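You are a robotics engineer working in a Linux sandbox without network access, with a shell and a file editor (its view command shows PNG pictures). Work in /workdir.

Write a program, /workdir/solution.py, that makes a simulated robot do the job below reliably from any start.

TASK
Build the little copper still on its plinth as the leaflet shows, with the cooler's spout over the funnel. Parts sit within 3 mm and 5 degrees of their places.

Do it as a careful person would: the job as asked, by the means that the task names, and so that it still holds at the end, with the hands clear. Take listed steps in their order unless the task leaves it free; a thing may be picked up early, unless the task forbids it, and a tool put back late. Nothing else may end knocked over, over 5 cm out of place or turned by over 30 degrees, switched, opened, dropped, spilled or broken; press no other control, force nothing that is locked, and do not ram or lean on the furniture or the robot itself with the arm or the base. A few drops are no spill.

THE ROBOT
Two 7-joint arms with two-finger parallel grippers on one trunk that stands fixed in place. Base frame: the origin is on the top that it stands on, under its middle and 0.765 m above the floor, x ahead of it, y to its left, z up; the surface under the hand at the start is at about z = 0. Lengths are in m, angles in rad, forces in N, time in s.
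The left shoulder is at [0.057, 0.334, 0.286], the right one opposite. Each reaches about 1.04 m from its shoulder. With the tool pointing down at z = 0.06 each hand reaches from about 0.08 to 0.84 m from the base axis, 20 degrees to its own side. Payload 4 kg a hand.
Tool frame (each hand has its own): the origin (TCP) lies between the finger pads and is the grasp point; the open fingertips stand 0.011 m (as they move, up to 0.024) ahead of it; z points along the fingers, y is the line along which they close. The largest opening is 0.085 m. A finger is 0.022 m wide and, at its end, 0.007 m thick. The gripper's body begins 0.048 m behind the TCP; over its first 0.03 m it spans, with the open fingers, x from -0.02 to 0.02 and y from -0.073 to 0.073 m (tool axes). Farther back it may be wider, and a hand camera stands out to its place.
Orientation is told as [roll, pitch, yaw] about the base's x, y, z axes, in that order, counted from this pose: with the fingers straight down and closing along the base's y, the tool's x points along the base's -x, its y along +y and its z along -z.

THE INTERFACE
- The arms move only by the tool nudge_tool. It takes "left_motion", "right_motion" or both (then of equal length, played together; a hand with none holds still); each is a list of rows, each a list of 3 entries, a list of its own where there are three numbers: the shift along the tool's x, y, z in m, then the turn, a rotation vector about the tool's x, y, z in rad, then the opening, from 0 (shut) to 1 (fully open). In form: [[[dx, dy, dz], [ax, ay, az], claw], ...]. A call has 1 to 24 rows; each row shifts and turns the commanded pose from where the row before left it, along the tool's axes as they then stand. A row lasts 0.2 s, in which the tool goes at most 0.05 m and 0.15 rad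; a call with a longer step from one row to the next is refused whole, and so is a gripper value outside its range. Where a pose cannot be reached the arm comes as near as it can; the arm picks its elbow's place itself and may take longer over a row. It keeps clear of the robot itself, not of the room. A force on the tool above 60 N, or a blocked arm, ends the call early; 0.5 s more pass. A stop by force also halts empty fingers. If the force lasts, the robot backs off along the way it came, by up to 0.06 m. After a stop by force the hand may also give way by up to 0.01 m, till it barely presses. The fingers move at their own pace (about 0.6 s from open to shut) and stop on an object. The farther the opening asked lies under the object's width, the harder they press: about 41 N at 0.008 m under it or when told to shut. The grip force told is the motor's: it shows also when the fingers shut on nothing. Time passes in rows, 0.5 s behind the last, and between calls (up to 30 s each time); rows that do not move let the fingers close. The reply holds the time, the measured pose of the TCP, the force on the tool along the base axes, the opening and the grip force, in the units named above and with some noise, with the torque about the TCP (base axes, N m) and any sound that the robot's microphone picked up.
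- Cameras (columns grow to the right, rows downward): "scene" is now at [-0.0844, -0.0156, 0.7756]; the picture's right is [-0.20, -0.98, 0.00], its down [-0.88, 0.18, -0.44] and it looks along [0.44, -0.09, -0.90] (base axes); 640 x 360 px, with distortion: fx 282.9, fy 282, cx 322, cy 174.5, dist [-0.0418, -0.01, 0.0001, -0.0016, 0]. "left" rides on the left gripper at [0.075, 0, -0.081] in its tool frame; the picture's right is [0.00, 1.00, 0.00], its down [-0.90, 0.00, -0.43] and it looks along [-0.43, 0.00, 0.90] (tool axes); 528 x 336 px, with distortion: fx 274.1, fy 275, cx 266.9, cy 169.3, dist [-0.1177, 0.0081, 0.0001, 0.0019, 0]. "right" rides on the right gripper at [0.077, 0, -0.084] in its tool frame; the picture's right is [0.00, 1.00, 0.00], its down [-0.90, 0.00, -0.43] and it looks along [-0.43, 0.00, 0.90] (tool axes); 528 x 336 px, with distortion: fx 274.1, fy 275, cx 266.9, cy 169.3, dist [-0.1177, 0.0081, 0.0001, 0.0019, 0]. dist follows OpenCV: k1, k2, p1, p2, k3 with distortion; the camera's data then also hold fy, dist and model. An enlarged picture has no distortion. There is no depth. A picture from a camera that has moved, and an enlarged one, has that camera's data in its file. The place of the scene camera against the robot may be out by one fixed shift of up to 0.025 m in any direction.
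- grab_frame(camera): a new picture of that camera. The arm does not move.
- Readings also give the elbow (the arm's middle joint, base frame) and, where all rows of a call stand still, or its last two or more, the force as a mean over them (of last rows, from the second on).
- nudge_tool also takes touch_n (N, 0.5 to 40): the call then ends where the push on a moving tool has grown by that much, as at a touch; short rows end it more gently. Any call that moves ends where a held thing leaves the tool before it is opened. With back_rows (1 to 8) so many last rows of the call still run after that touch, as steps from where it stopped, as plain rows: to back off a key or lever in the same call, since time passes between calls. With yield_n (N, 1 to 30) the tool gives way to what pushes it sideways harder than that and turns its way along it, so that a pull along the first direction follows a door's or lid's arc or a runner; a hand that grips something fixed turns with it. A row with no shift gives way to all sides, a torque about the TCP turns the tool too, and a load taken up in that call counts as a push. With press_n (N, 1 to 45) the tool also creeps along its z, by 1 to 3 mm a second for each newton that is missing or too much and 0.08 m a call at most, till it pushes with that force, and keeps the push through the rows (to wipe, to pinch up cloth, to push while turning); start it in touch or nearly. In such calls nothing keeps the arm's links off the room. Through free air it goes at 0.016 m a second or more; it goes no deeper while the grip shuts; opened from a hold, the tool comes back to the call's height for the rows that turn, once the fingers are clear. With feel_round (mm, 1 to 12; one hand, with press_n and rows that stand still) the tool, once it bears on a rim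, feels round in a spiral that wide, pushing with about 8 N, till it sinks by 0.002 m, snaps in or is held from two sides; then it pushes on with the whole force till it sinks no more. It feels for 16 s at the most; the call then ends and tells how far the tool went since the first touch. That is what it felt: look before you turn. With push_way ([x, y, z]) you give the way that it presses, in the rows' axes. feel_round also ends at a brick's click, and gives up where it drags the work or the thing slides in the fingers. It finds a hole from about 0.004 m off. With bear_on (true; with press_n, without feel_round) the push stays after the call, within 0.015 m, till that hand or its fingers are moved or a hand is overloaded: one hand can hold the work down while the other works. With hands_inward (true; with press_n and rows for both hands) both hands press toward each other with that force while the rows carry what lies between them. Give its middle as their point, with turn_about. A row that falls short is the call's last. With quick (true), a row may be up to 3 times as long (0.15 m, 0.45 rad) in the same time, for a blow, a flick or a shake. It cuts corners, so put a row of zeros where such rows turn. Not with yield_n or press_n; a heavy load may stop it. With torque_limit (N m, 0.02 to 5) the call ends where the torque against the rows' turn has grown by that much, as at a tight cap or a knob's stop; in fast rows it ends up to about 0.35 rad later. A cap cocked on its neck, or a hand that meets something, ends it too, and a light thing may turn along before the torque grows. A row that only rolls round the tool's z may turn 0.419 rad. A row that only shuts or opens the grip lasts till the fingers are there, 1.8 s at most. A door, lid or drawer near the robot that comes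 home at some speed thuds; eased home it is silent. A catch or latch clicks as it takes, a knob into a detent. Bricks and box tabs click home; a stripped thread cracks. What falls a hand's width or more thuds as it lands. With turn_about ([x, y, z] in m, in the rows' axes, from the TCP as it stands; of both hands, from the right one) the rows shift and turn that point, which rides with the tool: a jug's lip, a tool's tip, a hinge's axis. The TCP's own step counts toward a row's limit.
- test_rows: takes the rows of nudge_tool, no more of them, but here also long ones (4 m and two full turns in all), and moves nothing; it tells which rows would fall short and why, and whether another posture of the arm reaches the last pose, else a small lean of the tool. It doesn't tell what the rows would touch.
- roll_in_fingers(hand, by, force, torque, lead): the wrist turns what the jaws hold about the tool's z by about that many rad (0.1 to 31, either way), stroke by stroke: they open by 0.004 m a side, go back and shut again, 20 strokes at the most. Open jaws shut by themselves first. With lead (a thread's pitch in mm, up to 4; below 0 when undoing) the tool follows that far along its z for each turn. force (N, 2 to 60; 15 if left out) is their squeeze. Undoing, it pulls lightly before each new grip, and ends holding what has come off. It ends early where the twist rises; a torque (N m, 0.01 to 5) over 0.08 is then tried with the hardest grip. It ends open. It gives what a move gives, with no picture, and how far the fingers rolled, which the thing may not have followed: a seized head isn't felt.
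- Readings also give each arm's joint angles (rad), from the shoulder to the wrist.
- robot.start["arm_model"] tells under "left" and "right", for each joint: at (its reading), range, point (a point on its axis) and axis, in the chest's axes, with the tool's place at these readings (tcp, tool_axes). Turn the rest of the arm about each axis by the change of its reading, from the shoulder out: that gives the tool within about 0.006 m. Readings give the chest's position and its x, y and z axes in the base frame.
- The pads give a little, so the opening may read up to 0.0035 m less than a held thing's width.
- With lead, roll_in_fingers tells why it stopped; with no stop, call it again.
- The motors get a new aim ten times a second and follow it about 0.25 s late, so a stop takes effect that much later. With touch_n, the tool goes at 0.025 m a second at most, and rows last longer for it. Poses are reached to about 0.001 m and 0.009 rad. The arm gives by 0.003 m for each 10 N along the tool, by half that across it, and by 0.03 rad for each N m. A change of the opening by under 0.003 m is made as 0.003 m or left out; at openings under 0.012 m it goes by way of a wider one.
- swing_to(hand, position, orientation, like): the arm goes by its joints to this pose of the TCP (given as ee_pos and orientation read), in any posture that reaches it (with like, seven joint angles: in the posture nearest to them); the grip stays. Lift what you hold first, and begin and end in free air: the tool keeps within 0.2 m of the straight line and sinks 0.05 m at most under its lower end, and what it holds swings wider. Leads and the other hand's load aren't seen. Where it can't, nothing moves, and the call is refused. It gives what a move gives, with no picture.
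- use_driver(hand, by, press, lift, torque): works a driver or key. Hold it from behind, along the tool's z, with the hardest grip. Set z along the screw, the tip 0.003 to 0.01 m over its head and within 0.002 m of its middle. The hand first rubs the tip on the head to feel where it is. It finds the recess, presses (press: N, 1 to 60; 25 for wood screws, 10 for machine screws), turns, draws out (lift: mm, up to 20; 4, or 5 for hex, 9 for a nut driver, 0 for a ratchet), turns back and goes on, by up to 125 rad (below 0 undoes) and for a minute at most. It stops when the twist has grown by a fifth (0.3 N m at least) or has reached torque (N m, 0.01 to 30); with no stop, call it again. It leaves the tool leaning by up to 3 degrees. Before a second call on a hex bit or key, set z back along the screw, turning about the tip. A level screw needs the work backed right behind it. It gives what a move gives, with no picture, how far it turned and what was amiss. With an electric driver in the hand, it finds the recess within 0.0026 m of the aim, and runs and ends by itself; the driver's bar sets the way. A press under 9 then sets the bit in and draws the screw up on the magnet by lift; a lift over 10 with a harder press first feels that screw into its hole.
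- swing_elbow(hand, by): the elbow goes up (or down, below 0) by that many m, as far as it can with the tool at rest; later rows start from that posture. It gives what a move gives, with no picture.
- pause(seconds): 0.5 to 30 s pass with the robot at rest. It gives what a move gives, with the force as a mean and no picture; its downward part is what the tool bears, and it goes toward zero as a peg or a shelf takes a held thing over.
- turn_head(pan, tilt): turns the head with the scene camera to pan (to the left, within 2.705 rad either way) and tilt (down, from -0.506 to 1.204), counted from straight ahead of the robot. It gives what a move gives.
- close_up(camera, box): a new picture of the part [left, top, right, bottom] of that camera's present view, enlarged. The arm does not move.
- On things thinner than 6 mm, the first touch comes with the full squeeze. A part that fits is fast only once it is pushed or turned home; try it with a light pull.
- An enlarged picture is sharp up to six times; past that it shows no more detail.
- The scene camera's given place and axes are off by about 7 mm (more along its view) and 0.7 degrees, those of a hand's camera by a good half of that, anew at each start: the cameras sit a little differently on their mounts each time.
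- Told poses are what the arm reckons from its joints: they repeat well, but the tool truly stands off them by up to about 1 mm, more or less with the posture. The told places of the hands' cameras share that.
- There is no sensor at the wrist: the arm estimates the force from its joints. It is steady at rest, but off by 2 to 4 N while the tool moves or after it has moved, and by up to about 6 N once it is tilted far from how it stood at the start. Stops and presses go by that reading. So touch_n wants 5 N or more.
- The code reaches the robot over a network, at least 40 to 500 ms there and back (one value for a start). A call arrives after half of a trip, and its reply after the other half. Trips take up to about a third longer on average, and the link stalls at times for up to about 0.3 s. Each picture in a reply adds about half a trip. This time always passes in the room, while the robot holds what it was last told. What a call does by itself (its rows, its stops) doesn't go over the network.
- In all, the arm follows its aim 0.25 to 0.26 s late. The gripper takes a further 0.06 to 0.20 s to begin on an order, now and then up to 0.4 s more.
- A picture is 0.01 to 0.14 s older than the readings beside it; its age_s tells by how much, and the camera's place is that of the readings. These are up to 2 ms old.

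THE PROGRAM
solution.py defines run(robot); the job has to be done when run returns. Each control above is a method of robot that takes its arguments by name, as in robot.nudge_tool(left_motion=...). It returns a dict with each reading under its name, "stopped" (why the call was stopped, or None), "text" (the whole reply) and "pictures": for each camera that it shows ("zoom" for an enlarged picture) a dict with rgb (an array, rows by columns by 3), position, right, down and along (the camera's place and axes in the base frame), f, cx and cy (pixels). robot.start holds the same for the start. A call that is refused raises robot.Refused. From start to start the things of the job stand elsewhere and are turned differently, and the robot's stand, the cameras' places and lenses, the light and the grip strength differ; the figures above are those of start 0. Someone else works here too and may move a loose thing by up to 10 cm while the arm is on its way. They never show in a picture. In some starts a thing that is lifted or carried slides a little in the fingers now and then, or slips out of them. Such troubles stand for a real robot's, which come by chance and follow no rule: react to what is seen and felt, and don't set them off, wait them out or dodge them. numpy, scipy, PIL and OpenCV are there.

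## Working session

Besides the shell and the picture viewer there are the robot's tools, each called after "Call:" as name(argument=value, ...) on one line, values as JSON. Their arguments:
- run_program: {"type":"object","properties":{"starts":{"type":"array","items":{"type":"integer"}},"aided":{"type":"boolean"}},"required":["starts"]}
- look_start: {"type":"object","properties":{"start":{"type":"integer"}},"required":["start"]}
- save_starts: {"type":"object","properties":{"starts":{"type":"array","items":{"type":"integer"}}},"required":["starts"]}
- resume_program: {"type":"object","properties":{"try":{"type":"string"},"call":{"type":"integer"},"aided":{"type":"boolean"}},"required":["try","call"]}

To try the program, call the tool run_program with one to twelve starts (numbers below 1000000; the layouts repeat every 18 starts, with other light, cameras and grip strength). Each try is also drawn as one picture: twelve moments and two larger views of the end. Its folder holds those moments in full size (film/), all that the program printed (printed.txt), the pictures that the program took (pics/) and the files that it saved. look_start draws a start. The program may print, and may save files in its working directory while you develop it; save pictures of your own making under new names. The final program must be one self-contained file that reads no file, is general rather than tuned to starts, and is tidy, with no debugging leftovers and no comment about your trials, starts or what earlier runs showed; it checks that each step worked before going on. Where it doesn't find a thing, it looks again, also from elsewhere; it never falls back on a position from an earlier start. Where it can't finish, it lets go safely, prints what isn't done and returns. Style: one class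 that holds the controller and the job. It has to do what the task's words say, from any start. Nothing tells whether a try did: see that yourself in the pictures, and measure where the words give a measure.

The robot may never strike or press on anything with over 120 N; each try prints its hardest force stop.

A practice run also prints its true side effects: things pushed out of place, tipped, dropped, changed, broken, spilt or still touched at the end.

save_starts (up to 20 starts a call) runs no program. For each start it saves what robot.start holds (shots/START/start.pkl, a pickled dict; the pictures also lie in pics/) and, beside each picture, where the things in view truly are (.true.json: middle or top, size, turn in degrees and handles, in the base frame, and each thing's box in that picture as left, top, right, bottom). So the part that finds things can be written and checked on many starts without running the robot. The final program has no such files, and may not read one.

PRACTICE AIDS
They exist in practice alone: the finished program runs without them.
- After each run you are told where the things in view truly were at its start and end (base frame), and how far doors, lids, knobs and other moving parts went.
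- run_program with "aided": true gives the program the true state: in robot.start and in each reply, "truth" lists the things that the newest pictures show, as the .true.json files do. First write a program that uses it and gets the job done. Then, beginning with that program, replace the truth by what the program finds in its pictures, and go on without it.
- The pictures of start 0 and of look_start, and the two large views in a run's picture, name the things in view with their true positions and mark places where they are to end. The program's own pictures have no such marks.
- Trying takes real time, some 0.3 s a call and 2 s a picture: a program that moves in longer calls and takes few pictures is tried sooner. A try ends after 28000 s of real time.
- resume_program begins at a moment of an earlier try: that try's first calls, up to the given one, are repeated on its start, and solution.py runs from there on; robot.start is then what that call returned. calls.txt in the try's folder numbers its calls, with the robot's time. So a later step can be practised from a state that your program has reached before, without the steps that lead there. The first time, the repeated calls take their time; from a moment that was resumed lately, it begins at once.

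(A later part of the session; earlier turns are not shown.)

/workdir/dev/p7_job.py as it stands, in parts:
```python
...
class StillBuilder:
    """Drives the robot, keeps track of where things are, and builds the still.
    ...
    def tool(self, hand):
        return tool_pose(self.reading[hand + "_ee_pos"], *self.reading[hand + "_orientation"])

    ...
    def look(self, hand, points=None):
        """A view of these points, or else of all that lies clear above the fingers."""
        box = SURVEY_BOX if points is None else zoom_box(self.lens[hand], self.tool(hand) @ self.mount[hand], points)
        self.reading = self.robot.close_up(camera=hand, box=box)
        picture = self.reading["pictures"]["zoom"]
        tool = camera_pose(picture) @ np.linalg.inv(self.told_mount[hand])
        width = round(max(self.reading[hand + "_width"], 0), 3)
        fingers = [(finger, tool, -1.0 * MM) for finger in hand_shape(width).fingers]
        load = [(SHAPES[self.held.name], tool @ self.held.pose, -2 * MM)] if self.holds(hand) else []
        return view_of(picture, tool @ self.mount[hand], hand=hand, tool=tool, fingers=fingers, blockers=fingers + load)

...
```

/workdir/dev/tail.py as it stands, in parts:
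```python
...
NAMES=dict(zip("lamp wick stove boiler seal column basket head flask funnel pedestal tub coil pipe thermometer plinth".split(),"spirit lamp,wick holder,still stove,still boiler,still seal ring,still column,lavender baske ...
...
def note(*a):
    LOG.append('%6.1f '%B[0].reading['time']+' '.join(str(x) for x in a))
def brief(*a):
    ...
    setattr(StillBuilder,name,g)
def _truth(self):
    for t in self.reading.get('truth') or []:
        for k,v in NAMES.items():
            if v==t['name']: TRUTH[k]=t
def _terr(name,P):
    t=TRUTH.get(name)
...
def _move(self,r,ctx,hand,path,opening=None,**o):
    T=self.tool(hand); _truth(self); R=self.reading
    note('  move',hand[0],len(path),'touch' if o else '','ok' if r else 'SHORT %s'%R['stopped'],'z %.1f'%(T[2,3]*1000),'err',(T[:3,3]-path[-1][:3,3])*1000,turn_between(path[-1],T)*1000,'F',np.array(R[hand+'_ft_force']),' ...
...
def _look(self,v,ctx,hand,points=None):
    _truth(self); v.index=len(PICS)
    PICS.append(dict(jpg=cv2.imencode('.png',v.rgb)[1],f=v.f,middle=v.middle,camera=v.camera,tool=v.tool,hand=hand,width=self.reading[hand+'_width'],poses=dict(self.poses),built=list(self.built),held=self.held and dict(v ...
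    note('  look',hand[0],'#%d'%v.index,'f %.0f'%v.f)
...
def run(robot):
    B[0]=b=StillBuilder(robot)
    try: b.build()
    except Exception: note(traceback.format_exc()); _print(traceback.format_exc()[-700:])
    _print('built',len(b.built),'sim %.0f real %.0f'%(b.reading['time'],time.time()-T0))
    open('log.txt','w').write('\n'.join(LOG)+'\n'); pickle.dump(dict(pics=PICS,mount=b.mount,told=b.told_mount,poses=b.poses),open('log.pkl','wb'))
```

```bash
cd /workdir && cat dev/p3_kit.py dev/p4_search.py dev/p5_arm.py; cat dev/build.sh; cat dev/core.py
```

```text
# ----------------------------------------------------------------- the kit
# A part's frame has its origin under its middle and z up, as it stands in the
# still. grips lists the cylinders (foot, top, radius) that the pads may hold.

def turned_part(outline, grips, marks=()):
    return shape_of(lathe(outline, marks=marks), grips=grips)


def coil_shape():
    angle = np.linspace(0, 10 * np.pi, 81)
    helix = np.c_[22 * np.cos(angle), 22 * np.sin(angle), 3.3 + 8.8 * angle / (2 * np.pi)]
    link = [helix[-1], (13.3, 9.5, 50.7), (0, 0, 49.5)]
    socket = lathe([(0, 50), (3.8, 50), (9.6, 59.5), (9.6, 74), (7.5, 74), (5.7, 71), (5.7, 60), (0, 60)])
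    return shape_of(socket, tube([*helix, *link[1:]], 2.7), grips=[(60, 74, 9.6)],
                    telltale=shape_of(tube([*helix[-4:], *link[1:]], 2.7), round=False))


def tub_shape():
    body = lathe([(0, 0), (20, 0), (21.5, 2), (21.5, 7), (29, 7), (29, 67), (26.5, 67), (26.2, 65.5), (26.2, 11), (0, 11)])
    spout = tube(bezier((0, -29, 21.5), (0, -46, 18), (0, -62, 17), (0, -58, 2)), 2.6)
    return shape_of(body, spout, grips=[(30, 67, 29)], telltale=shape_of(spout, round=False))


def pipe_shape():
    low_end = lathe([(0, 0), (3.8, 0), (5, 2), (5, 11), (8.5, 11), (8.5, 18), (5.8, 18), (5.8, 22), (0, 22)], at=(70, 0, 0))
    high_end = lathe([(0, 52), (3.8, 52), (5, 54), (5, 63), (8.5, 63), (8.5, 68.5), (8.1, 68.5), (8.1, 83), (5.1, 83),
                      (3.6, 80.5), (3.6, 69), (0, 69)], at=(-70, 0, 0))
    bow = tube(bezier((70, 0, 16), (68.3, 0, 60.5), (-8.3, 0, 92), (-62, 0, 72.5)), 5.7)
    return shape_of(low_end, high_end, bow, grips=[(-11, 11, 5.7)],
                    grip_frame=pose_of((-8 * MM, 0, 76.3 * MM), (0, 99 * DEG, 0)))


def plinth_shape(outlined):
    rings = [lathe([(r, 0), (r + 4.5, 0), (r + 4.5, 4), (r + 3.45, 6.3), (r + 0.9, 6.3), (r, 4.5)], at=(x, y, 22))
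             for r, x, y in ((20.5, -65, 21), (18.5, 75, 21), (18.5, 75, -37))]
    return shape_of(*rings, block((-130, -70, 0), (130, 70, 22), 1.5 if outlined else 10, shows_edges=outlined))


def tray_shape(*bushes):
    """A tray with its mat and its bushes (x, y, bore, radius, height)."""
    return shape_of(block((-140, -110, -20), (140, 110, 7.9), 6), block((-132, -102, 0), (132, 102, 8), 6),
                    *[lathe([(bore, 0), (radius, 0), (radius, height), (bore + 1.5, height), (bore, height - 2)], at=(x, y, 8))
                      for x, y, bore, radius, height in bushes])


SHAPES = {
    "lamp": turned_part([(0, 0), (18.5, 0), (20, 2), (20, 18), (16, 22), (9, 22), (7.5, 19.7), (7.5, 11.5), (0, 11.5)],
                        [(7, 18, 20)]),
    "flask": turned_part([(0, 0), (16.5, 0), (18, 2), (18, 30), (9.5, 37.5), (9.5, 50), (7.5, 50), (5.5, 47), (5.5, 37.5),
                          (0, 37.5)], [(12, 30, 18), (38, 50, 9.5)]),
    "wick": turned_part([(0, 0), (5.5, 0), (7, 2), (7, 10), (12, 10), (12, 19), (3, 21), (3, 28), (2, 29), (0, 29)],
                        [(10, 19, 12)]),
    "funnel": turned_part([(0, 0), (4, 0), (5, 2), (5, 12), (9, 12), (16, 20), (16, 29), (14.4, 29), (14.4, 23), (12.5, 20),
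                           (0, 14)], [(20, 29, 16)]),
    "stove": turned_part([(26.5, 0), (29, 0), (29, 53), (26.5, 53), (25.5, 51.5), (25.5, 1.5)], [(20, 53, 29)]),
    "pedestal": turned_part([(0, 0), (16.5, 0), (18, 2), (18, 12), (11, 17), (11, 60), (26, 68), (26, 73), (26, 80), (23, 80),
                             (22, 78.5), (22, 72.5), (0, 72.5)], [(68, 80, 26), (20, 58, 11)], marks=[7]),
    "boiler": turned_part([(0, 0), (23.5, 0), (25, 2), (25, 7), (33, 7), (41.5, 17), (45, 27), (45.6, 30), (45, 33), (42, 44),
                           (36.5, 50), (29, 57.5), (23, 57.5), (23, 73), (21.6, 75), (19.7, 75), (19.7, 55), (30, 45),
                           (0, 45)], [(58, 73, 23)]),
    "tub": tub_shape(),
    "seal": turned_part([(24.5, 0), (28, 0), (28, 9), (24.5, 9), (23.5, 7.5), (23.5, 1.5)], [(0, 9, 28)]),
    "coil": coil_shape(),
    "column": turned_part([(24.5, 0), (27, 0), (27, 46), (24.5, 46), (23.5, 44.5), (23.5, 1.5)], [(16, 46, 27)]),
    "basket": turned_part([(0, 0), (21, 0), (22.5, 2.3), (22.5, 24.8), (21, 24.8), (21, 24.4), (6, 24.4), (6, 49), (4, 51),
                           (0, 51)], [(36, 49, 6)]),
    "head": turned_part([(19.3, 0), (21.7, 0), (23, 2), (23, 7), (26, 7), (29, 12), (29, 21), (28.5, 25), (23, 33.5),
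                         (14.5, 40.5), (9.6, 46), (9.6, 59), (7.7, 59), (5.7, 56), (5.7, 45), (25, 24), (19.3, 7)],
                        [(46, 59, 9.6)], marks=[10]),
    "pipe": pipe_shape(),
    "thermometer": turned_part([(0, 0), (2, 0), (3, 2), (3, 13), (12, 13), (13, 14), (13, 23), (0, 23)], [(14, 23, 13)]),
    "plinth": plinth_shape(outlined=False),
    "boiler tray": tray_shape((-110, -4, 7.5, 12, 10), (-35, -2, 3.5, 8, 13)),
    "cooler tray": tray_shape((-110, 6, 5.5, 10, 12), (115, 70, 5.5, 10, 63), (115, -70, 5.5, 10, 11)),
    "leaflet": shape_of(placed(block((0, -210, -4), (302, 210, 0), 10), pose_of((0, 0, 4.5 * MM), (0, -60 * DEG, 0))),
                        block((5, -210, 0), (190, 210, 4), 30, shows_edges=False)),
}
COLOURS = {
    "lamp": (140, 97, 58), "flask": (90, 90, 138), "wick": (180, 168, 166), "funnel": (192, 170, 158),
    "stove": (62, 52, 50), "pedestal": (126, 79, 55), "boiler": (152, 71, 43), "tub": (125, 46, 26),
    "seal": (190, 180, 173), "coil": (113, 94, 83), "column": (88, 45, 33), "basket": (118, 100, 133),
    "head": (139, 67, 46), "pipe": (144, 86, 51), "thermometer": (172, 162, 160),
}
OUTLINED_PLINTH = plinth_shape(outlined=True)
PLINTH_REGION = np.array([0.15, -0.25]), np.array([0.45, 0.25])
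REVERSIBLE = ("stove", "seal", "column")
FURNITURE = {  # where to look for its centre
    "boiler tray": ((0.2, 0.08), (0.42, 0.46)),
    "cooler tray": ((0.2, -0.46), (0.42, -0.08)),
    "leaflet": ((0.46, -0.22), (0.7, 0.22)),
}

# The parts in the leaflet's order: how far each slides in, then the things that
# take it, each with a point of its own and the point of the part that meets it.
FOOT = (0, 0, 0)
SEATS = {
    "lamp": (7, ("plinth", (-65, 21, 22), FOOT)),
    "flask": (7, ("plinth", (75, -37, 22), FOOT)),
    "wick": (10, ("lamp", (0, 0, 22), (0, 0, 10))),
    "funnel": (12, ("flask", (0, 0, 50), (0, 0, 12))),
    "stove": (41, ("plinth", (-65, 21, 22), FOOT)),
    "pedestal": (7, ("plinth", (75, 21, 22), FOOT)),
    "boiler": (7, ("stove", (0, 0, 53), (0, 0, 7))),
    "tub": (7, ("pedestal", (0, 0, 80), (0, 0, 7))),
    "seal": (18, ("boiler", (0, 0, 57.5), FOOT)),
    "coil": (57, ("tub", (0, 0, 11), FOOT)),
    "column": (9, ("boiler", (0, 0, 66.5), FOOT)),
    "basket": (38, ("column", (0, 0, 8.5), FOOT)),
    "head": (7, ("column", (0, 0, 46), (0, 0, 7))),
    "pipe": (11, ("head", (0, 0, 59), (-70, 0, 63)), ("coil", (0, 0, 74), (70, 0, 11))),
    "thermometer": (13, ("pipe", (-70, 0, 83), (0, 0, 13))),
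}

# ------------------------------------------------------------------ search
# Templates of a shape's edges are slid over the pictures, each laid onto one
# level plane, a tile of the table at a time.

CELL, TILE = 2 * MM, 16
TABLE = np.array([0.04, -0.54]), np.array([0.62, 0.54])
WHOLE_TABLE = np.array([-0.06, -0.56]), np.array([0.7, 0.56])
BINS, TEMPLATE_POINTS, SIGHT_STEP = 8, 72, 10 * DEG
PLAUSIBLE = 0.33


def edge_response(view):
    """For each pixel and direction, how much more than by chance an edge runs close by."""
    if view.response is None:
        xx, xy, yy = np.moveaxis(view.tensor, -1, 0)
        angle, slope = 0.5 * np.arctan2(2 * xy, xx - yy), np.sqrt(0.5 * (xx + yy + np.hypot(xx - yy, 2 * xy)))
        rows, columns = np.indices(slope.shape, np.float32)
        beside = [cv2.remap(slope, columns + k * np.cos(angle), rows + k * np.sin(angle), cv2.INTER_LINEAR) for k in (-1, 1)]
        strength = (slope >= np.maximum(*beside)) * slope ** 2 / (slope ** 2 + (2 * EDGE_CONTRAST) ** 2)
        layers = []
        for k in range(BINS):
            match = strength * np.sin(angle - k * np.pi / BINS).astype(np.float32) ** 16
            near = cv2.GaussianBlur(cv2.dilate(match, np.ones((3, 3))), (0, 0), 1.0)
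            layers.append(near - cv2.blur(near, (31, 31)))
        view.response = np.array(layers)
    return view.response


def templates(shape, eyes):
    """Samples of the shape's edges (point, tangent) for eyes given from its centre."""
    def template(polar, azimuth):
        if (polar, azimuth) not in shape.templates:
            if shape.round and azimuth:
                found = template(polar, 0) @ spun(azimuth * SIGHT_STEP)[:3, :3].T
            else:
                sight = Rotation.from_euler("yz", [polar * SIGHT_STEP + 0.01, azimuth * SIGHT_STEP]).apply(UP)
                found = np.stack(visible_edges(shape, shape.centre + 0.35 * sight), axis=1)
                found = np.resize(found[np.random.default_rng(0).permutation(len(found))], (TEMPLATE_POINTS, 2, 3))
            shape.templates[polar, azimuth] = found
        return shape.templates[polar, azimuth]

    steps = np.c_[angle_between(eyes, UP), np.arctan2(eyes[:, 1], eyes[:, 0]) % (2 * np.pi)] / SIGHT_STEP
    return np.array([template(*key) for key in np.round(steps).astype(int).tolist()])


def tilted(tilts):
    """Orientations with these tilts (degrees) toward all sides."""
    angles = [(tilt, way) for tilt in tilts for way in np.linspace(0, 360, 1 + int(26 * np.sin(tilt * DEG)), endpoint=False)]
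    return Rotation.from_euler("yz", angles, degrees=True).as_matrix()


def turned(yaws, pitches=(0,), rolls=(0,)):
    """Orientations with all these angles (degrees)."""
    return Rotation.from_euler("xyz", list(product(rolls, pitches, yaws)), degrees=True).as_matrix()


def likely_turns(name, fallen):
    if name == "pipe":
        return turned(range(0, 360, 8), (-12, 0, 12), (-90, -65, 65, 90)) if fallen else turned(range(0, 360, 5))
    return tilted(range(0, 91 if name in REVERSIBLE else 181, 15) if fallen else (0, 13, 26))


def search(views, shape, turns, floor, low, high, slack=2):
    """Likely poses of a shape that rests on a floor in one of these orientations,
    the best first. Each picture may disagree by slack cells."""
    heights = floor - ((shape.skin - shape.centre) @ turns[:, 2].T).min(axis=0)
    plane, span, border = heights.mean(), TILE + 2 * slack, int(shape.reach / CELL) + 50
    tiles = np.ceil((high - low) / (CELL * TILE)).astype(int)
    origin = low - CELL * (border + slack)
    cells = origin + CELL * np.moveaxis(np.indices(tiles * TILE + 2 * border + span), 0, -1)
    sums = {}
    for view in views:
        pixels = project(view, np.dstack([cells, np.full(cells.shape[:2], plane)]))[0].astype(np.float32)
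        flat = np.array([100 * cv2.remap(layer, pixels, None, cv2.INTER_LINEAR) for layer in edge_response(view)], np.int16)
        windows = np.lib.stride_tricks.sliding_window_view(flat, (span, span), axis=(1, 2))
        eye = view.camera[:3, 3]
        for tile in np.ndindex(*tiles):
            middle = low + CELL * (TILE * np.array(tile) + (TILE - 1) / 2)
            pixel, depth = project(view, np.r_[middle, plane])
            if not in_frame(view, pixel, -0.7 * view.f * shape.reach / depth):
                continue
            centres = np.c_[np.tile(middle, (len(turns), 1)), heights]
            edges = templates(shape, np.einsum("nij,ni->nj", turns, eye - centres))
            points = (edges[:, :, 0] - shape.centre) @ turns.transpose(0, 2, 1) + centres[:, None]
            seen = project(view, points)[0]
            along = project(view, points + 1e-4 * edges[:, :, 1] @ turns.transpose(0, 2, 1))[0] - seen
            layer = np.round(np.arctan2(along[..., 1], along[..., 0]) * BINS / np.pi).astype(int) % BINS
            ground = eye[:2] + (points[..., :2] - eye[:2]) * (eye[2] - plane) / np.maximum(eye[2] - points[..., 2:], 0.01)
            at = np.clip(np.round((ground - origin) / CELL - (span - 1) / 2).astype(int), 0, np.array(windows.shape[1:3]) - 1)
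            score = windows[layer, at[..., 0], at[..., 1]].sum(axis=1, dtype=np.int16)
            loose = cv2.dilate(score.reshape(-1, span), np.ones((2 * slack + 1,) * 2)).reshape(score.shape)
            score = (0.8 * loose + 0.2 * score).astype(np.float32)[:, slack:slack + TILE, slack:slack + TILE]
            total, count = sums.get(tile, (0, TEMPLATE_POINTS))
            sums[tile] = total + score, count + in_frame(view, seen).sum(axis=1)

    found = []
    for tile, (total, count) in sums.items():
        score = total.max(axis=(1, 2)) / (100 * count)
        for k in np.argsort(-score)[:max(3, 60 // len(sums))]:
            place = low + CELL * (TILE * np.array(tile) + np.unravel_index(total[k].argmax(), (TILE, TILE)))
            pose = np.eye(4)
            pose[:3] = np.c_[turns[k], np.r_[place, heights[k]] - turns[k] @ shape.centre]
            found.append(Record(pose=pose, score=score[k]))
    return sorted(found, key=lambda f: -f.score)


def distinct(shape, guesses, count):
    """The first few guesses that differ in place or in direction."""
    kept = []
    for guess in guesses:
        if all(np.linalg.norm(to_world(guess.pose, shape.centre) - to_world(k.pose, shape.centre)) > 0.012
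               or angle_between(guess.pose[:3, 2], k.pose[:3, 2]) > 18 * DEG for k in kept):
            kept.append(guess)
        if len(kept) == count or guess.score < 0.6 * guesses[0].score:
            break
    return kept


def strike_out(views, shape, pose):
    """Keeps later searches off the edges that a known thing accounts for."""
    for view in views:
        mask = np.zeros(view.size[::-1], np.uint8)
        pixels, depth = project(view, to_world(pose, shape.skin) if shape.grips else expected_edges(view, shape, pose)[0])
        shown = in_frame(view, pixels, -10)
        for pixel, radius in zip(pixels[shown].astype(int).tolist(), 3.5 * MM * view.f / depth[shown]):
            cv2.circle(mask, pixel, int(min(radius, 20) + 1), 1, -1)
        edge_response(view)[:, mask > 0] = 0


def best_yaw(views, shape, pose, others=()):
    """The pose spun about its own axis to where its telltale piece is seen, and how clearly."""
    def support(yaw):
        spin = pose @ spun(yaw)
        evidence = gather_evidence(views, shape.telltale, spin, [(shape, spin), *others], 2 * MM)
        return np.sum(nearest_edges(evidence, 0 * evidence.scale, 0.7 * MM)[1] - 0.35) if evidence else 0

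    yaws = np.arange(0, 360, 4) * DEG
    supports = np.array([support(yaw) for yaw in yaws])
    best = yaws[supports.argmax()]
    return pose @ spun(best), supports.max() - max(supports[np.abs(wrapped(yaws - best)) > 15 * DEG].max(), 0)


def colour_gap(views, name, pose):
    """How far the hue seen at a pose is from the part's own."""
    shape, seen = SHAPES[name], [COLOURS[name]]
    for view in views:
        points = to_world(pose, shape.skin[::3])
        points = points[in_frame(view, project(view, points)[0])]
        points = points[~hidden_by(shape, pose, points, view.camera[:3, 3], 1.5 * MM, 0.2 * MM)]
        seen.extend(view.rgb[tuple(np.round(project(view, points)[0][:, ::-1]).astype(int).T)])
    ratio = np.log((np.median(seen, axis=0) + 3) / np.add(COLOURS[name], 3))
    return np.linalg.norm(ratio - ratio[1])


def plausibility(views, name, fit, known):
    """A fit's support, lessened if it has the wrong colour, floats, sinks in or takes another part's place."""
    points = to_world(fit.pose, SHAPES[name].skin)
    distances = [(shape, distance_to(shape, to_local(pose, points))) for shape, pose in known]
    gap = min([points[:, 2].min()] + [d.min() for _, d in distances])
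    taken = max([0] + [np.mean(d < 1.5 * MM) for shape, d in distances if shape.grips])
    return (fit.support - 0.4 * max(colour_gap(views, name, fit.pose) - 0.2, 0)
            - 0.03 * max(abs(gap) / MM - 2, 0) - 2 * max(taken - 0.08, 0))


def candidates(views, name, fallen, floor, region, others):
    """Fits, each with its plausibility, of the places where the views may show a loose part."""
    shape = SHAPES[name]
    guesses = distinct(shape, search(views, shape, likely_turns(name, fallen), floor, *region), 5)
    fits = [fit_pose(views, shape, guess.pose, 3 * MM, 0.15, others) for guess in guesses]
    return [(plausibility(views, name, fit, others), name, fit) for fit in fits]


def around(point, reach):
    return point[:2] - reach, point[:2] + reach


def identify(views, names, known, region):
    """The poses of those of the named loose parts that the views show in a region.
    Standing parts are sought first, then fallen ones, then those on the plinth."""
    found, others = {}, [(SHAPES[name], pose) for name, pose in known.items()]
    for view in views:
        view.response = None
    for name, pose in known.items():
        if "tray" not in name:
            strike_out(views, SHAPES[name], pose)
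    for fallen, floor in ((False, 5 * MM), (True, 5 * MM), (True, 24 * MM)):
        pool = [c for name in names if name not in found for c in candidates(views, name, fallen, floor, region, others)]
        for _, name, fit in sorted(pool, key=lambda c: -c[0]):
            shape = SHAPES[name]
            if name in found or (score := plausibility(views, name, fit, others)) < PLAUSIBLE - 0.05:
                continue
            if shape.round and (shape.reach < 25 * MM or score < 0.45):
                lowest, spot = to_world(fit.pose, shape.skin)[:, 2].min(), around(to_world(fit.pose, shape.centre), 15 * MM)
                score, _, fit = max([(score, name, fit), *candidates(views, name, True, lowest, spot, others)], key=lambda c: c[0])
            if score > PLAUSIBLE:
                pose = best_yaw(views, shape, fit.pose, others)[0] if shape.telltale else fit.pose
                found[name] = fit_resting(views, shape, pose, 1.5 * MM, 0.05, others).pose
                others.append((shape, found[name]))
                strike_out(views, shape, found[name])
    return found

# ---------------------------------------------------------- arms and hands

HANDS = ("left", "right")
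SIDE = {"left": 1.0, "right": -1.0}
SHOULDER = np.array([0.06, 0.33, 0.286])
UPPER_ARM, FOREARM, WRIST_TO_TCP = 0.421, 0.314, 0.3095
SWIVEL = 30 * DEG
FINGERS_DOWN = np.diag([-1.0, 1.0, -1.0])
MAX_OPENING = 0.085
ROW_SHIFT, ROW_TURN, CALL_ROWS = 0.04, 0.14, 24


def tool_pose(position, roll=0.0, pitch=0.0, yaw=0.0):
    pose = pose_of(position)
    pose[:3, :3] = Rotation.from_euler("xyz", [roll, pitch, yaw]).as_matrix() @ FINGERS_DOWN
    return pose


def for_hand(hand, poses):
    """Mirrors tool poses of the left hand to this hand, or back."""
    mirror = np.diag([1, SIDE[hand], 1, 1])
    return mirror @ poses @ mirror


def wrist_joints(hand, poses, swivel):
    """The last four joint angles and the elbow's height for stacked tool poses, with the elbow swung out this far."""
    def signed(a, b, axis):
        return np.arctan2(np.sum(np.cross(a, b) * axis, axis=1), np.sum(a * b, axis=1))

    poses = for_hand(hand, poses)
    tool = poses[:, :3, 2]
    wrist = poses[:, :3, 3] - WRIST_TO_TCP * tool - SHOULDER
    span, way = np.linalg.norm(wrist, axis=1, keepdims=True), unit(wrist)
    ahead = np.clip((span ** 2 + UPPER_ARM ** 2 - FOREARM ** 2) / (2 * span * UPPER_ARM), -0.9999, 0.9999)
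    over = unit(UP - way * way[:, 2:])
    upper = ahead * way + np.sqrt(1 - ahead ** 2) * (np.cos(swivel) * over + np.sin(swivel) * np.cross(over, way))
    fore = unit(wrist - UPPER_ARM * upper)
    axis4, axis6 = unit(np.cross(upper, fore)), unit(np.cross(fore, tool))
    return (angle_between(upper, fore), signed(axis4, axis6, fore), angle_between(fore, tool),
            signed(axis6, -poses[:, :3, 1], tool), SHOULDER[2] + UPPER_ARM * upper[:, 2])


def joint_room(hand, poses):
    """How far (rad) stacked tool poses keep from joint limits, from stretched joints and from a low elbow."""
    rooms = []
    for swivel in (0, SWIVEL):
        q4, q5, q6, q7, elbow = wrist_joints(hand, poses, swivel)
        rooms += [4 * (2.5 - q4), q4 - 0.5, 2.6 - np.abs(q5), 2 * (q6 - 0.2), 1.95 - q6, 3.0 - np.abs(q7), 6 * (elbow - 0.35)]
    return np.min(rooms, axis=0)


def tip_ahead(opening):
    """How far the fingertips stand ahead of the TCP; they swing on links."""
    return np.sqrt(0.057 ** 2 - (opening / 2 - 0.005) ** 2) - 0.0325


@cache
def hand_shape(opening):
    """The gripper with its camera and wrist in the tool's frame, and the room that each skin point needs."""
    y, tip = opening / 2 / MM, tip_ahead(opening) / MM
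    knuckle = -62 - 25 * (y / 42.5) ** 1.3
    finger = [((-11, y, tip - 4), (11, y + 7, tip), 4), ((-11, y, tip - 38), (11, y + 7, tip - 4), 6),
              ((-7, y + 7, tip - 38), (7, y + 13.5, tip - 7), 8), ((-15, y, tip - 50), (15, y + 16, tip - 38), 11),
              ((-15, y + 8, tip - 62), (15, y + 34, tip - 44), 14), ((-14, 30, knuckle - 7), (14, max(66, y + 31), tip - 62), 20)]
    other = [((a[0], -b[1], a[2]), (b[0], -a[1], b[2]), step) for a, b, step in finger]
    body = [((-20, -41, -98), (20, 41, -48), 17), ((-55, -13, -118), (-32, 13, -82), 20),
            ((65, -15, -115), (99, 15, -86), 16), ((35, -54, -168), (80, 54, -140), 30)]
    blocks = [block(a, b, step, shows_edges=False) for a, b, step in finger + other + body]
    wrist = [[0.042 * np.cos(a), 0.042 * np.sin(a), z] for z in np.arange(-0.1, -0.37, -0.025) for a in np.arange(10) * np.pi / 5]
    skin = np.vstack([b.skin for b in blocks] + [wrist])
    room = np.interp(skin[:, 2] / MM, [-150, tip - 45, tip - 15], [12 * MM, 5 * MM, 1.5 * MM])
    return Record(skin=skin, room=room, fingers=[shape_of(*blocks[:6]), shape_of(*blocks[6:12]), shape_of(blocks[12])])


def straight(start, end, step=ROW_SHIFT):
    """Poses on the straight way from one pose to another, without the first."""
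    shift, turn = end[:3, 3] - start[:3, 3], turn_between(start, end)
    count = int(max(np.linalg.norm(shift) / step, np.linalg.norm(turn) / ROW_TURN)) + 1
    return np.array([twisted(start, np.r_[shift, turn] * k / count, start[:3, 3]) for k in range(1, count + 1)])


def sweep(hand, start, end):
    """Poses from start to end with the wrist going round the shoulder, and the
    tool spinning the way that its last joint allows."""
    axis = np.cross(start[:3, 2], end[:3, 2])
    lean = unit(axis) * angle_between(start[:3, 2], end[:3, 2])
    spin = turn_between(pose_of(turn=lean) @ start, end) @ end[:3, 2]
    shoulder = SHOULDER * [1, SIDE[hand], 0]
    wrists = [(p[:3, 3] - WRIST_TO_TCP * p[:3, 2] - shoulder) @ [1, 1j, 0] for p in (start, end)]
    ways = []
    for total in (spin, spin - np.copysign(2 * np.pi, spin)):
        count = 1 + int(max(1.3 * np.linalg.norm(end[:3, 3] - start[:3, 3]) / ROW_SHIFT,
                            np.hypot(np.linalg.norm(lean), total) / (0.95 * ROW_TURN)))
        share = np.linspace(0, 1, count + 1)
        poses = np.array([pose_of(turn=lean * s) @ start @ spun(total * s) for s in share])
        wrist = np.interp(share, [0, 1], np.abs(wrists)) * np.exp(1j * np.interp(share, [0, 1], np.angle(wrists)))
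        poses[:, :3, 3] = np.c_[wrist.real, wrist.imag, share] + shoulder + WRIST_TO_TCP * poses[:, :3, 2]
        poses[:, 2, 3] = np.interp(share, [0, 1], [start[2, 3], end[2, 3]])
        ways.append((np.abs(np.diff(wrist_joints(hand, poses, SWIVEL)[3])).max() > np.pi, poses[1:]))
    return min(ways, key=lambda way: way[0])[1]


def rows_along(start, path, claw):
    """The rows of nudge_tool that lead through a path of poses."""
    rows = []
    for pose in path:
        step = np.linalg.inv(start) @ pose
        rows.append([step[:3, 3].tolist(), Rotation.from_matrix(step[:3, :3]).as_rotvec().tolist(), claw])
        start = pose
    return rows

#!/bin/sh
# dev/build.sh [dev]: joins the pieces into solution.py, with the logging tail if asked
cd /workdir && cat dev/p[0-9]_*.py > solution.py
[ "$1" = dev ] && cat dev/tail.py >> solution.py
python -c "import solution" && wc -l solution.py; rm -rf __pycache__
import glob,os
_d=os.path.dirname(os.path.abspath(__file__))
exec(''.join(open(f).read() for f in sorted(glob.glob(_d+'/p[0-9]_*.py'))))
np.set_printoptions(precision=4,suppress=True,linewidth=170)
def cam_of(l):
    T=np.eye(4); T[:3,:3]=Rotation.from_matrix(np.array([l['right'],l['down'],l['along']]).T).as_matrix(); T[:3,3]=l['position']; return T
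def overlay(view,items,scale=1,others=()):
    im=cv2.resize(np.ascontiguousarray(view.rgb[:,:,::-1]),None,fx=scale,fy=scale,interpolation=cv2.INTER_CUBIC)
    for shape,pose in items:
        ev=gather_evidence([view],shape,pose,others,0.0012)
        if ev is None: continue
        w=nearest_edges(ev,np.zeros(len(ev.scale)),0.0003)[1]
        for (u,v),k in zip(project(view,ev.points)[0],w):
            cv2.circle(im,(int(((u+.5)*scale-.5)*16),int(((v+.5)*scale-.5)*16)),16,(0,255,0) if k>.4 else (255,0,255),-1,cv2.LINE_AA,4)
    return im
```

```bash
cd /workdir && python - <<'E'
import re
p='dev/p7_job.py'; s=open(p).read()
s=s.replace('''        self.reading = self.robot.close_up(camera=hand, box=box)
        picture = self.reading["pictures"]["zoom"]
''','''        picture = self.robot.close_up(camera=hand, box=box)["pictures"]["zoom"]
''')
open(p,'w').write(s)
p='dev/tail.py'; s=open(p).read()
s=s.replace('''def _truth(self):
    for t in self.reading.get('truth') or []:
        for k,v in NAMES.items():
            if v==t['name']: TRUTH[k]=t
''','''def _truth(reply):
    for t in reply.get('truth') or []:
        for k,v in NAMES.items():
            if v==t['name']: TRUTH[k]=t
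class Spy:
    def __init__(self,robot): self._r=robot
    def __getattr__(self,n):
        f=getattr(self._r,n)
        if n in('start','Refused'): return f
        def g(*a,**k):
            r=f(*a,**k); CALLS[0]+=1; _truth(r); return r
        return g
CALLS=[0]
''')
s=s.replace("T=self.tool(hand); _truth(self); R=self.reading","T=self.tool(hand); R=self.reading")
s=s.replace("_truth(self); v.index","v.index")
s=s.replace("B[0]=b=StillBuilder(robot)","B[0]=b=StillBuilder(Spy(robot))")
s=s.replace("LOG.append('%6.1f '%B[0].reading['time']+","LOG.append('%6.1f c%d '%(B[0].reading['time'],CALLS[0])+")
open(p,'w').write(s)
E
dev/build.sh dev
```

```text
1600 solution.py
```

View /workdir/start0/pics/000_scene.png

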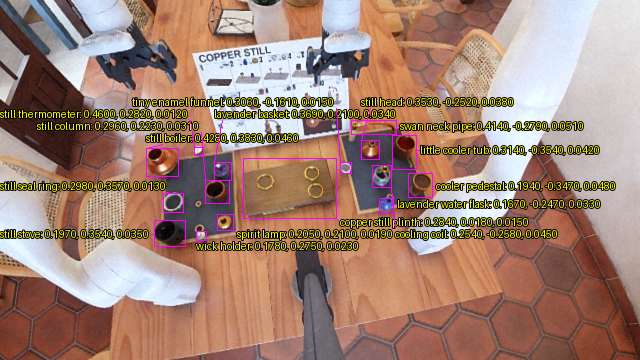

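Call:
run_program(starts=[0], aided=true)

```text
start 0: the program ran to its end; ended at 345 s after 124 calls; force stops 0; side effects: none; picture: runs/011_start0/film.png
truly, at the start (base frame, m): copper still plinth middle [0.284, 0.018, 0.015], turned -90.0 degrees; spirit lamp middle [0.205, 0.21, 0.019], turned -91.0 degrees; wick holder middle [0.178, 0.275, 0.023], turned -150.0 degrees; still stove middle [0.197, 0.354, 0.035], turned -48.0 degrees; still boiler middle [0.428, 0.383, 0.046], turned -51.0 degrees; still seal ring middle [0.298, 0.357, 0.013], turned -91.0 degrees; still column middle [0.296, 0.223, 0.031], turned 93.0 degrees; lavender basket middle [0.369, 0.21, 0.034], turned 48.0 degrees; still head middle [0.353, -0.252, 0.038], turned -97.0 degrees; lavender water flask middle [0.167, -0.247, 0.033], turned 78.0 degrees; tiny enamel funnel middle [0.306, -0.161, 0.015], turned 137.0 degrees; cooler pedestal middle [0.194, -0.347, 0.048], turned -91.0 degrees; little cooler tub middle [0.314, -0.354, 0.042], turned -76.0 degrees; cooling coil middle [0.254, -0.258, 0.045], turned 172.0 degrees; swan neck pipe middle [0.414, -0.279, 0.051], turned -91.0 degrees; still thermometer middle [0.46, 0.282, 0.012], turned -93.0 degrees
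truly, at the end (base frame, m): copper still plinth middle [0.283, 0.018, 0.015], turned -90.0 degrees; spirit lamp middle [0.304, 0.083, 0.033], turned -105.0 degrees; wick holder middle [0.178, 0.275, 0.023], turned -150.0 degrees; still stove middle [0.197, 0.354, 0.035], turned -48.0 degrees; still boiler middle [0.428, 0.383, 0.046], turned -51.0 degrees; still seal ring middle [0.298, 0.357, 0.013], turned -91.0 degrees; still column middle [0.296, 0.223, 0.031], turned 93.0 degrees; lavender basket middle [0.369, 0.21, 0.034], turned 48.0 degrees; still head middle [0.353, -0.252, 0.038], turned -97.0 degrees; lavender water flask middle [0.167, -0.247, 0.033], turned 78.0 degrees; tiny enamel funnel middle [0.306, -0.161, 0.015], turned 137.0 degrees; cooler pedestal middle [0.194, -0.347, 0.048], turned -91.0 degrees; little cooler tub middle [0.314, -0.354, 0.042], turned -76.0 degrees; cooling coil middle [0.254, -0.258, 0.045], turned 172.0 degrees; swan neck pipe middle [0.414, -0.279, 0.051], turned -91.0 degrees; still thermometer middle [0.46, 0.282, 0.012], turned -93.0 degrees
235 the fingers met something on their way to the flask
345 the fingers met something on their way to the flask
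built 1 sim 345 real 378
```

```bash
cd /workdir && cut -c1-230 runs/011_start0/log.txt | grep -v "look" | tail -90
```

```text
  52.7 c21   move r 14  ok z 295.0 err [-0.42 -0.14  0.23] [-1.93 -0.52 -0.21] F [ 1.5  1.1 -1.4] w 85.3/0 
  57.1 c23   move r 14  ok z 294.8 err [-0.18 -0.06  0.03] [ 2.   2.  -2.2] F [ 2.  -2.   0.8] w 85.3/0 
  61.2 c25   move r 13  ok z 294.5 err [-0.07  0.01 -0.27] [4.35 4.6  1.33] F [ 1.3 -0.3  0.3] w 85.3/0 
  64.6 c27   move r 9  ok z 293.7 err [-0.29  0.34 -0.22] [ 3.01  2.49 -0.22] F [ 2.7 -0.9  0.7] w 85.3/0 
  68.8 c29   move r 13  ok z 276.1 err [-0.6   0.27  0.72] [ 4.38 -0.9   0.2 ] F [ 1.6 -2.1  0.4] w 85.3/0 
  77.3 c32   move r 30  ok z 293.6 err [-0.86  0.08 -1.17] [ 4.    4.   -0.42] F [2.  0.8 1.1] w 85.3/0 
  81.3 c34   move r 11  ok z 272.4 err [-0.76 -0.05 -0.52] [-1.12 -0.94 -1.93] F [ 0.7 -2.3  0.6] w 85.3/0 
  92.6 c36   move r 12  ok z 167.7 err [-0.65  0.4  -1.02] [-2.17  1.82  0.33] F [ 2.7 -0.8 -1. ] w 85.3/0 
  97.4 c38   move r 16  ok z 195.6 err [-0.62  0.27 -0.69] [0.18 2.96 0.91] F [ 1.1 -1.3 -0.1] w 85.3/0 
 101.6 c40   move r 13  ok z 155.2 err [-1.11  0.27 -0.45] [ 3.07  1.51 -2.02] F [ 2.7 -1.1  0.8] w 85.3/0 
 109.5 c43   move r 26  ok z 358.9 err [-0.8  0.4 -1.1] [1.73 1.   1.99] F [ 2.  -1.1 -0.5] w 85.3/0 
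 116.3 c45   move l 25  ok z 167.5 err [-0.1   1.28 -4.48] [ 6.97 -0.62 -3.33] F [ 0.7 -1.  -1.2] w 85.3/0 
 121.0 c47   move l 16  ok z 194.9 err [ 0.86  1.08 -4.38] [ 4.71  1.55 -1.11] F [-1.1 -0.2 -1.5] w 85.3/0 
 125.2 c49   move l 13  ok z 154.9 err [ 0.52  0.87 -4.2 ] [ 3.55 -0.44  0.48] F [-0.3  0.1  2.3] w 85.3/0 
 125.2 c50 CAL trust 12.0 [283.76  17.54  -0.05] -89.59027885949376 [(array([  1.26,  -2.05, -13.83]), array([ 2.89,  1.12, -4.94])), (array([-0.52, -0.08, -2.04]), array([-2.95,  2.81, -8.5 ]))]
 125.2 c50 IDENT ['lamp', 'flask', 'wick', 'funnel', 'stove', 'pedestal', 'boiler', 'tub', 'seal', 'coil', 'column', 'basket', 'head', 'pipe', 'thermometer'] -> {'column': [0.295, 0.222, 0.008], 'funnel': [0.306, -0.162, -0.0], 'l
 125.2 c50 PLAN lamp right cost 1.7 w 40 open 56 lean 0>0 goal [304.3   82.7   21.92] real 182
 162.7 c52   move l 25  ok z 358.1 err [ 0.8  0.1 -1.9] [ 1.73 -1.    0.01] F [ 0.3 -1.1 -1.2] w 85.3/0 
 172.9 c54   move r 33  ok z 112.4 err [-1.06  1.14  0.91] [ 2.02  3.45 -1.53] F [ 1.8 -0.8 -0.4] w 56.0/0 
 172.9 c55  loose lamp sup 0.75 n 277 [0.38 0.14 0.  ] [ 0.    0.   -0.01] tilt 0.0 truth d [ 0.13 -0.29 -0.  ] tilt 0 yaw -91.0
 174.8 c56   move r 1  ok z 102.9 err [-1.04  0.59  1.41] [ 2.01  3.44 -1.39] F [-0.4 -1.  -0.4] w 56.5/0 
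 177.6 c57   move r 2 touch ok z 54.2 err [-0.73  0.89  0.71] [ 2.01  3.44 -1.39] F [ 1.1 -1.  -0.5] w 56.0/0 
 179.5 c58   move r 5 touch ok z 41.9 err [-0.83  0.09  0.41] [ 2.01  3.44 -1.39] F [ 0.7 -0.8 -0.7] w 56.0/0 
 181.6 c59   move r 2  ok z 42.7 err [-0.73  0.29  1.21] [ 2.01  3.44 -1.39] F [ 0.9 -0.6 -0.7] w 39.5/32 
 183.4 c60   move r 4  ok z 58.5 err [-0.53  0.69  1.01] [ 1.51  2.57 -3.39] F [ 0.   0.4 -1.6] w 39.5/32 
 185.1 c61   move r 3  ok z 102.8 err [-0.43  0.89  1.31] [ 1.51  2.57 -1.39] F [-0.1 -1.9 -1.5] w 39.5/32 
 188.3 c62   move r 11  ok z 84.7 err [-1.4   0.1   0.29] [ 0.    0.   -1.96] F [0.9 0.4 0.7] w 39.5/32 
 189.8 c63   move r 3  ok z 86.0 err [-0.73  0.44  0.38] [-1.43  2.85 -1.96] F [ 2.  -1.  -1.5] w 39.5/33 
 191.7 c65   move r 2  ok z 85.3 err [-1.12  0.68 -0.32] [-2.87  7.08 -1.97] F [ 1.2 -0.7 -0.1] w 39.5/32 
 191.7 c66  held lamp sup 0.82 n 252 [ 1.08 -0.97  0.6 ] [-0.12 -0.11 -0.  ] truth d [-0.78 -0.71 -0.44] tilt 0 yaw -105.0
 191.7 c66  standing plinth sup 0.58 n 759 [0.28 0.03 0.01] [ 0.03 -0.02  0.03] truth d [ 0.05 -0.42 -0.89] tilt 0 yaw -90.0
 193.7 c67   move r 1  ok z 76.2 err [-1.    0.66 -0.05] [ 2.83  2.8  -1.94] F [ 0.2 -2.2 -0.8] w 39.5/32 
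 195.0 c68   move r 2 touch ok z 67.6 err [-0.6   0.36  0.35] [ 2.83  2.8  -1.94] F [ 0.6 -0.8 -1.5] w 39.5/32 
 196.7 c69   move r 4 touch ok z 61.9 err [-1.4   0.66  0.65] [ 2.83  2.8  -1.94] F [ 0.9 -1.6 -1.2] w 39.5/32 
 197.8 c70   move r 1 touch ok z 62.0 err [-1.4   0.66  0.75] [ 2.83  2.8  -1.94] F [ 0.7 -1.7 -1.5] w 39.5/32 
 200.2 c71   move r 7 touch SHORT stopped in row 7 (right hand): the force on the tool changed by as much as was asked; the commanded pose now lies on the row's line, as far along as the tool got z 56.4 err [-0.4   1.36  5.15] [ 4
 200.2 c71  LOWER lamp above -0.9 lateral [-0.4   1.36] F [ 2.1  0.9 -0.5] truth d [ 0.13  1.22 -0.88] tilt 0 yaw -105.0
 201.7 c72   move r 2  ok z 56.4 err [-1.2 -0.7  0. ] [-7.09  2.79 -0.  ] F [ 1.2 -1.  -1.2] w 48.5/0 
 203.3 c73   move r 3  ok z 76.6 err [-0.17 -0.79  0.2 ] [-7.09  2.79 -0.  ] F [ 1.2  0.7 -1.6] w 48.5/0 
 205.0 c74   move r 3  ok z 126.8 err [-0.25 -0.66  0.4 ] [-5.66  1.38 -0.01] F [ 0.1 -1.2 -0.3] w 48.5/0 
 205.0 c75  standing lamp sup 0.77 n 277 [ 0.   -1.74  0.  ] [-0.03  0.08  0.  ] truth d [ 0.13 -0.52 -0.03] tilt 0 yaw -105.0
 205.0 c75 PLAN flask left cost 0.6 w 36 open 52 lean 0>0 goal [247.63 -57.71  21.95] real 257
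 215.2 c77   move r 29  ok z 362.7 err [0.6 0.2 2.7] [-4.1   1.09  4.  ] F [-0.1 -0.5 -0.1] w 48.5/0 
 226.5 c79   move l 37  ok z 112.1 err [ 1.73 -0.17 -3.39] [ 1.75  0.96 -2.37] F [0.9 0.4 0.6] w 52.5/0 
 226.5 c80  loose flask sup 0.79 n 259 [-0.92  0.21  0.  ] [ 0. -0.  0.] tilt 0.0 truth d [-1.25 -0.82 -0.  ] tilt 0 yaw 78.0
 228.4 c81   move l 1  ok z 101.9 err [ 0.75  0.42 -3.6 ] [ 1.73  1.   -2.38] F [-0.2 -0.7  0.8] w 52.5/0 
 231.2 c82   move l 2 touch ok z 54.1 err [ 0.25  0.12 -3.4 ] [ 1.73  1.   -2.38] F [ 0.1 -1.6  1.2] w 52.5/0 
 232.9 c83   move l 4 touch ok z 41.8 err [ 1.25  0.22 -3.7 ] [ 1.73  1.   -2.38] F [ 1.3 -1.6  0.8] w 52.5/0 
 235.0 c84   move l 2  ok z 111.5 err [ 0.85  0.72 -4.  ] [ 1.73  1.   -2.38] F [ 0.3 -1.5 -1.7] w 52.5/0 
 235.0 c84 PRINT the fingers met something on their way to the flask
 242.4 c86   move l 25  ok z 284.4 err [ 1.69  0.01 -2.34] [ 0.52  1.93 -6.79] F [ 1.  -1.6  0.4] w 85.3/0 
 246.8 c88   move l 14  ok z 283.9 err [ 0.77 -0.71 -2.84] [ 0.  -2.   0.2] F [-0.2  0.7 -0.8] w 85.3/0 
 251.7 c90   move l 13  ok z 285.5 err [ 1.21 -0.29 -1.24] [-1.27  2.72 -1.33] F [-0.9 -1.7 -2.5] w 85.3/0 
 255.1 c92   move l 9  ok z 283.3 err [ 1.2  -0.39 -1.56] [-1.06  0.01 -3.93] F [ 1.6 -0.5 -1.7] w 85.3/0 
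 259.2 c94   move l 13  ok z 265.6 err [ 0.28 -0.75 -1.73] [ 0.   0.  -0.2] F [ 0.2  0.7 -0.9] w 85.3/0 
 267.8 c97   move l 30  ok z 283.6 err [ 1.51 -0.23 -3.14] [ 2.   -2.    1.59] F [-0.1 -3.  -1.3] w 85.3/0 
 271.9 c99   move l 11  ok z 259.9 err [ 1.5   0.09 -3.72] [-0.41  0.34 -0.07] F [ 0.9 -2.8 -0.4] w 85.3/0 
 278.2 c101   move l 21  ok z 357.3 err [ 2.1  0.  -2.7] [ 1.01  1.73 -6.99] F [ 1.4 -0.8 -0.7] w 85.3/0 
 282.3 c102   move r 14  ok z 295.1 err [-0.26  0.35  2.4 ] [-5.35  0.62  4.8 ] F [ 2.2 -1.3 -1.1] w 85.3/0 
 286.7 c104   move r 14  ok z 294.7 err [-0.1   0.43  2.  ] [-3.01  4.99  3.79] F [ 0.8 -1.9 -0.7] w 85.3/0 
 290.9 c106   move r 13  ok z 294.5 err [-0.31  0.26  1.8 ] [ 0.31  5.38 -4.66] F [ 0.4 -1.3 -0.1] w 85.3/0 
 294.2 c108   move r 9  ok z 294.4 err [-0.05  0.1   2.52] [-0.71  3.85  0.35] F [ 2.4 -1.  -1.1] w 85.3/0 
 298.5 c110   move r 13  ok z 275.0 err [-0.91  0.75  1.68] [-1.04  3.86  0.2 ] F [ 1.8 -0.8  0.9] w 85.3/0 
 306.9 c113   move r 30  ok z 293.8 err [-0.37  0.7   1.1 ] [-5.01  9.    1.62] F [-0.1  0.  -0.2] w 85.3/0 
 310.9 c115   move r 11  ok z 271.4 err [-0.42 -0.04  0.5 ] [0.17 5.29 1.38] F [ 2.4 -1.   0.1] w 85.3/0 
 310.9 c116  standing plinth sup 0.66 n 4491 [-0.51 -0.35 -0.02] [-0.06  0.03  0.02] truth d [ 0.54 -0.77 -0.9 ] tilt 0 yaw -90.0
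 310.9 c116  loose flask sup 0.54 n 1088 [ 0.92 -0.35  0.  ] [-0.  0. -0.] tilt 0.0 truth d [-0.33 -1.17 -0.  ] tilt 0 yaw 78.0
 310.9 c116  loose wick sup 0.63 n 500 [-0.04 -0.01 -0.  ] [ 0.    0.   -0.01] tilt 0.0 truth d [-0.81 -0.77 -0.5 ] tilt 0 yaw -150.0
 310.9 c116  loose funnel sup 0.72 n 961 [-0.04 -0.04  0.  ] [-0.  0.  0.] tilt 0.0 truth d [-0.48 -1.45 -0.5 ] tilt 0 yaw 137.0
 310.9 c116  loose stove sup 0.57 n 1778 [-0.04  0.05  0.  ] [ 0. -0.  0.] tilt 0.0 truth d [-0.78 -0.71 -0.5 ] tilt 0 yaw -48.0
 310.9 c116  loose pedestal sup 0.66 n 1849 [-0.   -0.06  0.  ] [-0.   -0.01  0.  ] tilt 0.0 truth d [-0.63 -0.81 -0.  ] tilt 0 yaw -91.0
 310.9 c116  loose boiler sup 0.59 n 1961 [-0.28  0.21 -0.01] [ 0. -0. -0.] tilt 0.0 truth d [-0.95 -0.76 -0.51] tilt 0 yaw -51.0
 310.9 c116  loose tub sup 0.67 n 2193 [ 0.05 -0.03  0.  ] [-0.01  0.   -0.02] tilt 0.0 truth d [-0.39 -0.64 -0.5 ] tilt 0 yaw -76.0
 310.9 c116  loose seal sup 0.71 n 1968 [-0.13  0.04 -0.  ] [ 0.  0. -0.] tilt 0.0 truth d [-1.32 -0.32 -0.5 ] tilt 0 yaw -91.0
 310.9 c116  loose coil sup 0.46 n 3522 [0.03 0.01 0.  ] [ 0.01 -0.    0.79] tilt 0.0 truth d [-0.09 -1.05 -0.32] tilt 0 yaw 172.0
 310.9 c116  loose column sup 0.71 n 2380 [ 0.03  0.06 -0.01] [ 0. -0. -0.] tilt 0.0 truth d [-0.84 -0.67 -0.03] tilt 0 yaw 93.0
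 310.9 c116  loose basket sup 0.63 n 2521 [-0.19  0.08 -0.01] [-0. -0. -0.] tilt 0.0 truth d [-0.95 -0.64 -0.51] tilt 0 yaw 48.0
 310.9 c116  loose head sup 0.53 n 1705 [ 0.02 -0.08 -0.  ] [-0. -0. -0.] tilt 0.0 truth d [-0.32 -0.99 -0.51] tilt 0 yaw -97.0
 310.9 c116  loose pipe sup 0.53 n 1750 [-0.04 -0.08 -0.  ] [-0.   -0.    0.04] tilt 0.0 truth d [-0.27 -1.47 -0.99] tilt 0 yaw -91.0
 310.9 c116  loose thermometer sup 0.69 n 387 [-0.21  0.22 -0.  ] [ 0.   -0.   -0.01] tilt 0.0 truth d [-0.89 -0.68 -0.5 ] tilt 0 yaw -93.0
 310.9 c116 IDENT [] -> {} real 354
 310.9 c116 PLAN flask left cost 0.6 w 36 open 52 lean 0>0 goal [247.15 -58.06  22.03] real 355
 326.5 c117   move r 21  ok z 362.4 err [0.3 0.4 2.4] [-4.24  3.33  2.  ] F [-0.4 -2.1  0.1] w 85.3/0 
 336.4 c119   move l 34  ok z 111.0 err [-0.18  1.27 -4.5 ] [ 2.83 -2.88 -5.57] F [-0.2 -0.5 -0.7] w 52.5/0 
 336.4 c120  loose flask sup 0.75 n 260 [-0.54  0.74 -0.  ] [-0. -0.  0.] tilt 0.0 truth d [-0.86 -0.43 -0.  ] tilt 0 yaw 78.0
 338.9 c121   move l 1  ok z 100.1 err [-0.54  0.03 -5.4 ] [ 4.29 -1.43 -3.58] F [-0.4 -1.   0.6] w 52.5/0 
 341.8 c122   move l 2 touch ok z 52.7 err [-0.34 -0.17 -4.8 ] [ 4.29 -1.43 -3.58] F [ 0.3 -1.   1.3] w 52.5/0 
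 343.5 c123   move l 4 touch ok z 40.5 err [-0.24  0.13 -5.  ] [ 4.29 -1.43 -3.58] F [ 0.5 -1.5  1. ] w 52.5/0 
 344.8 c124   move l 2  ok z 111.1 err [ 0.26  0.43 -4.4 ] [ 1.46 -1.43 -5.57] F [ 0.2 -2.4 -2.5] w 52.5/0 
 344.8 c124 PRINT the fingers met something on their way to the flask
```

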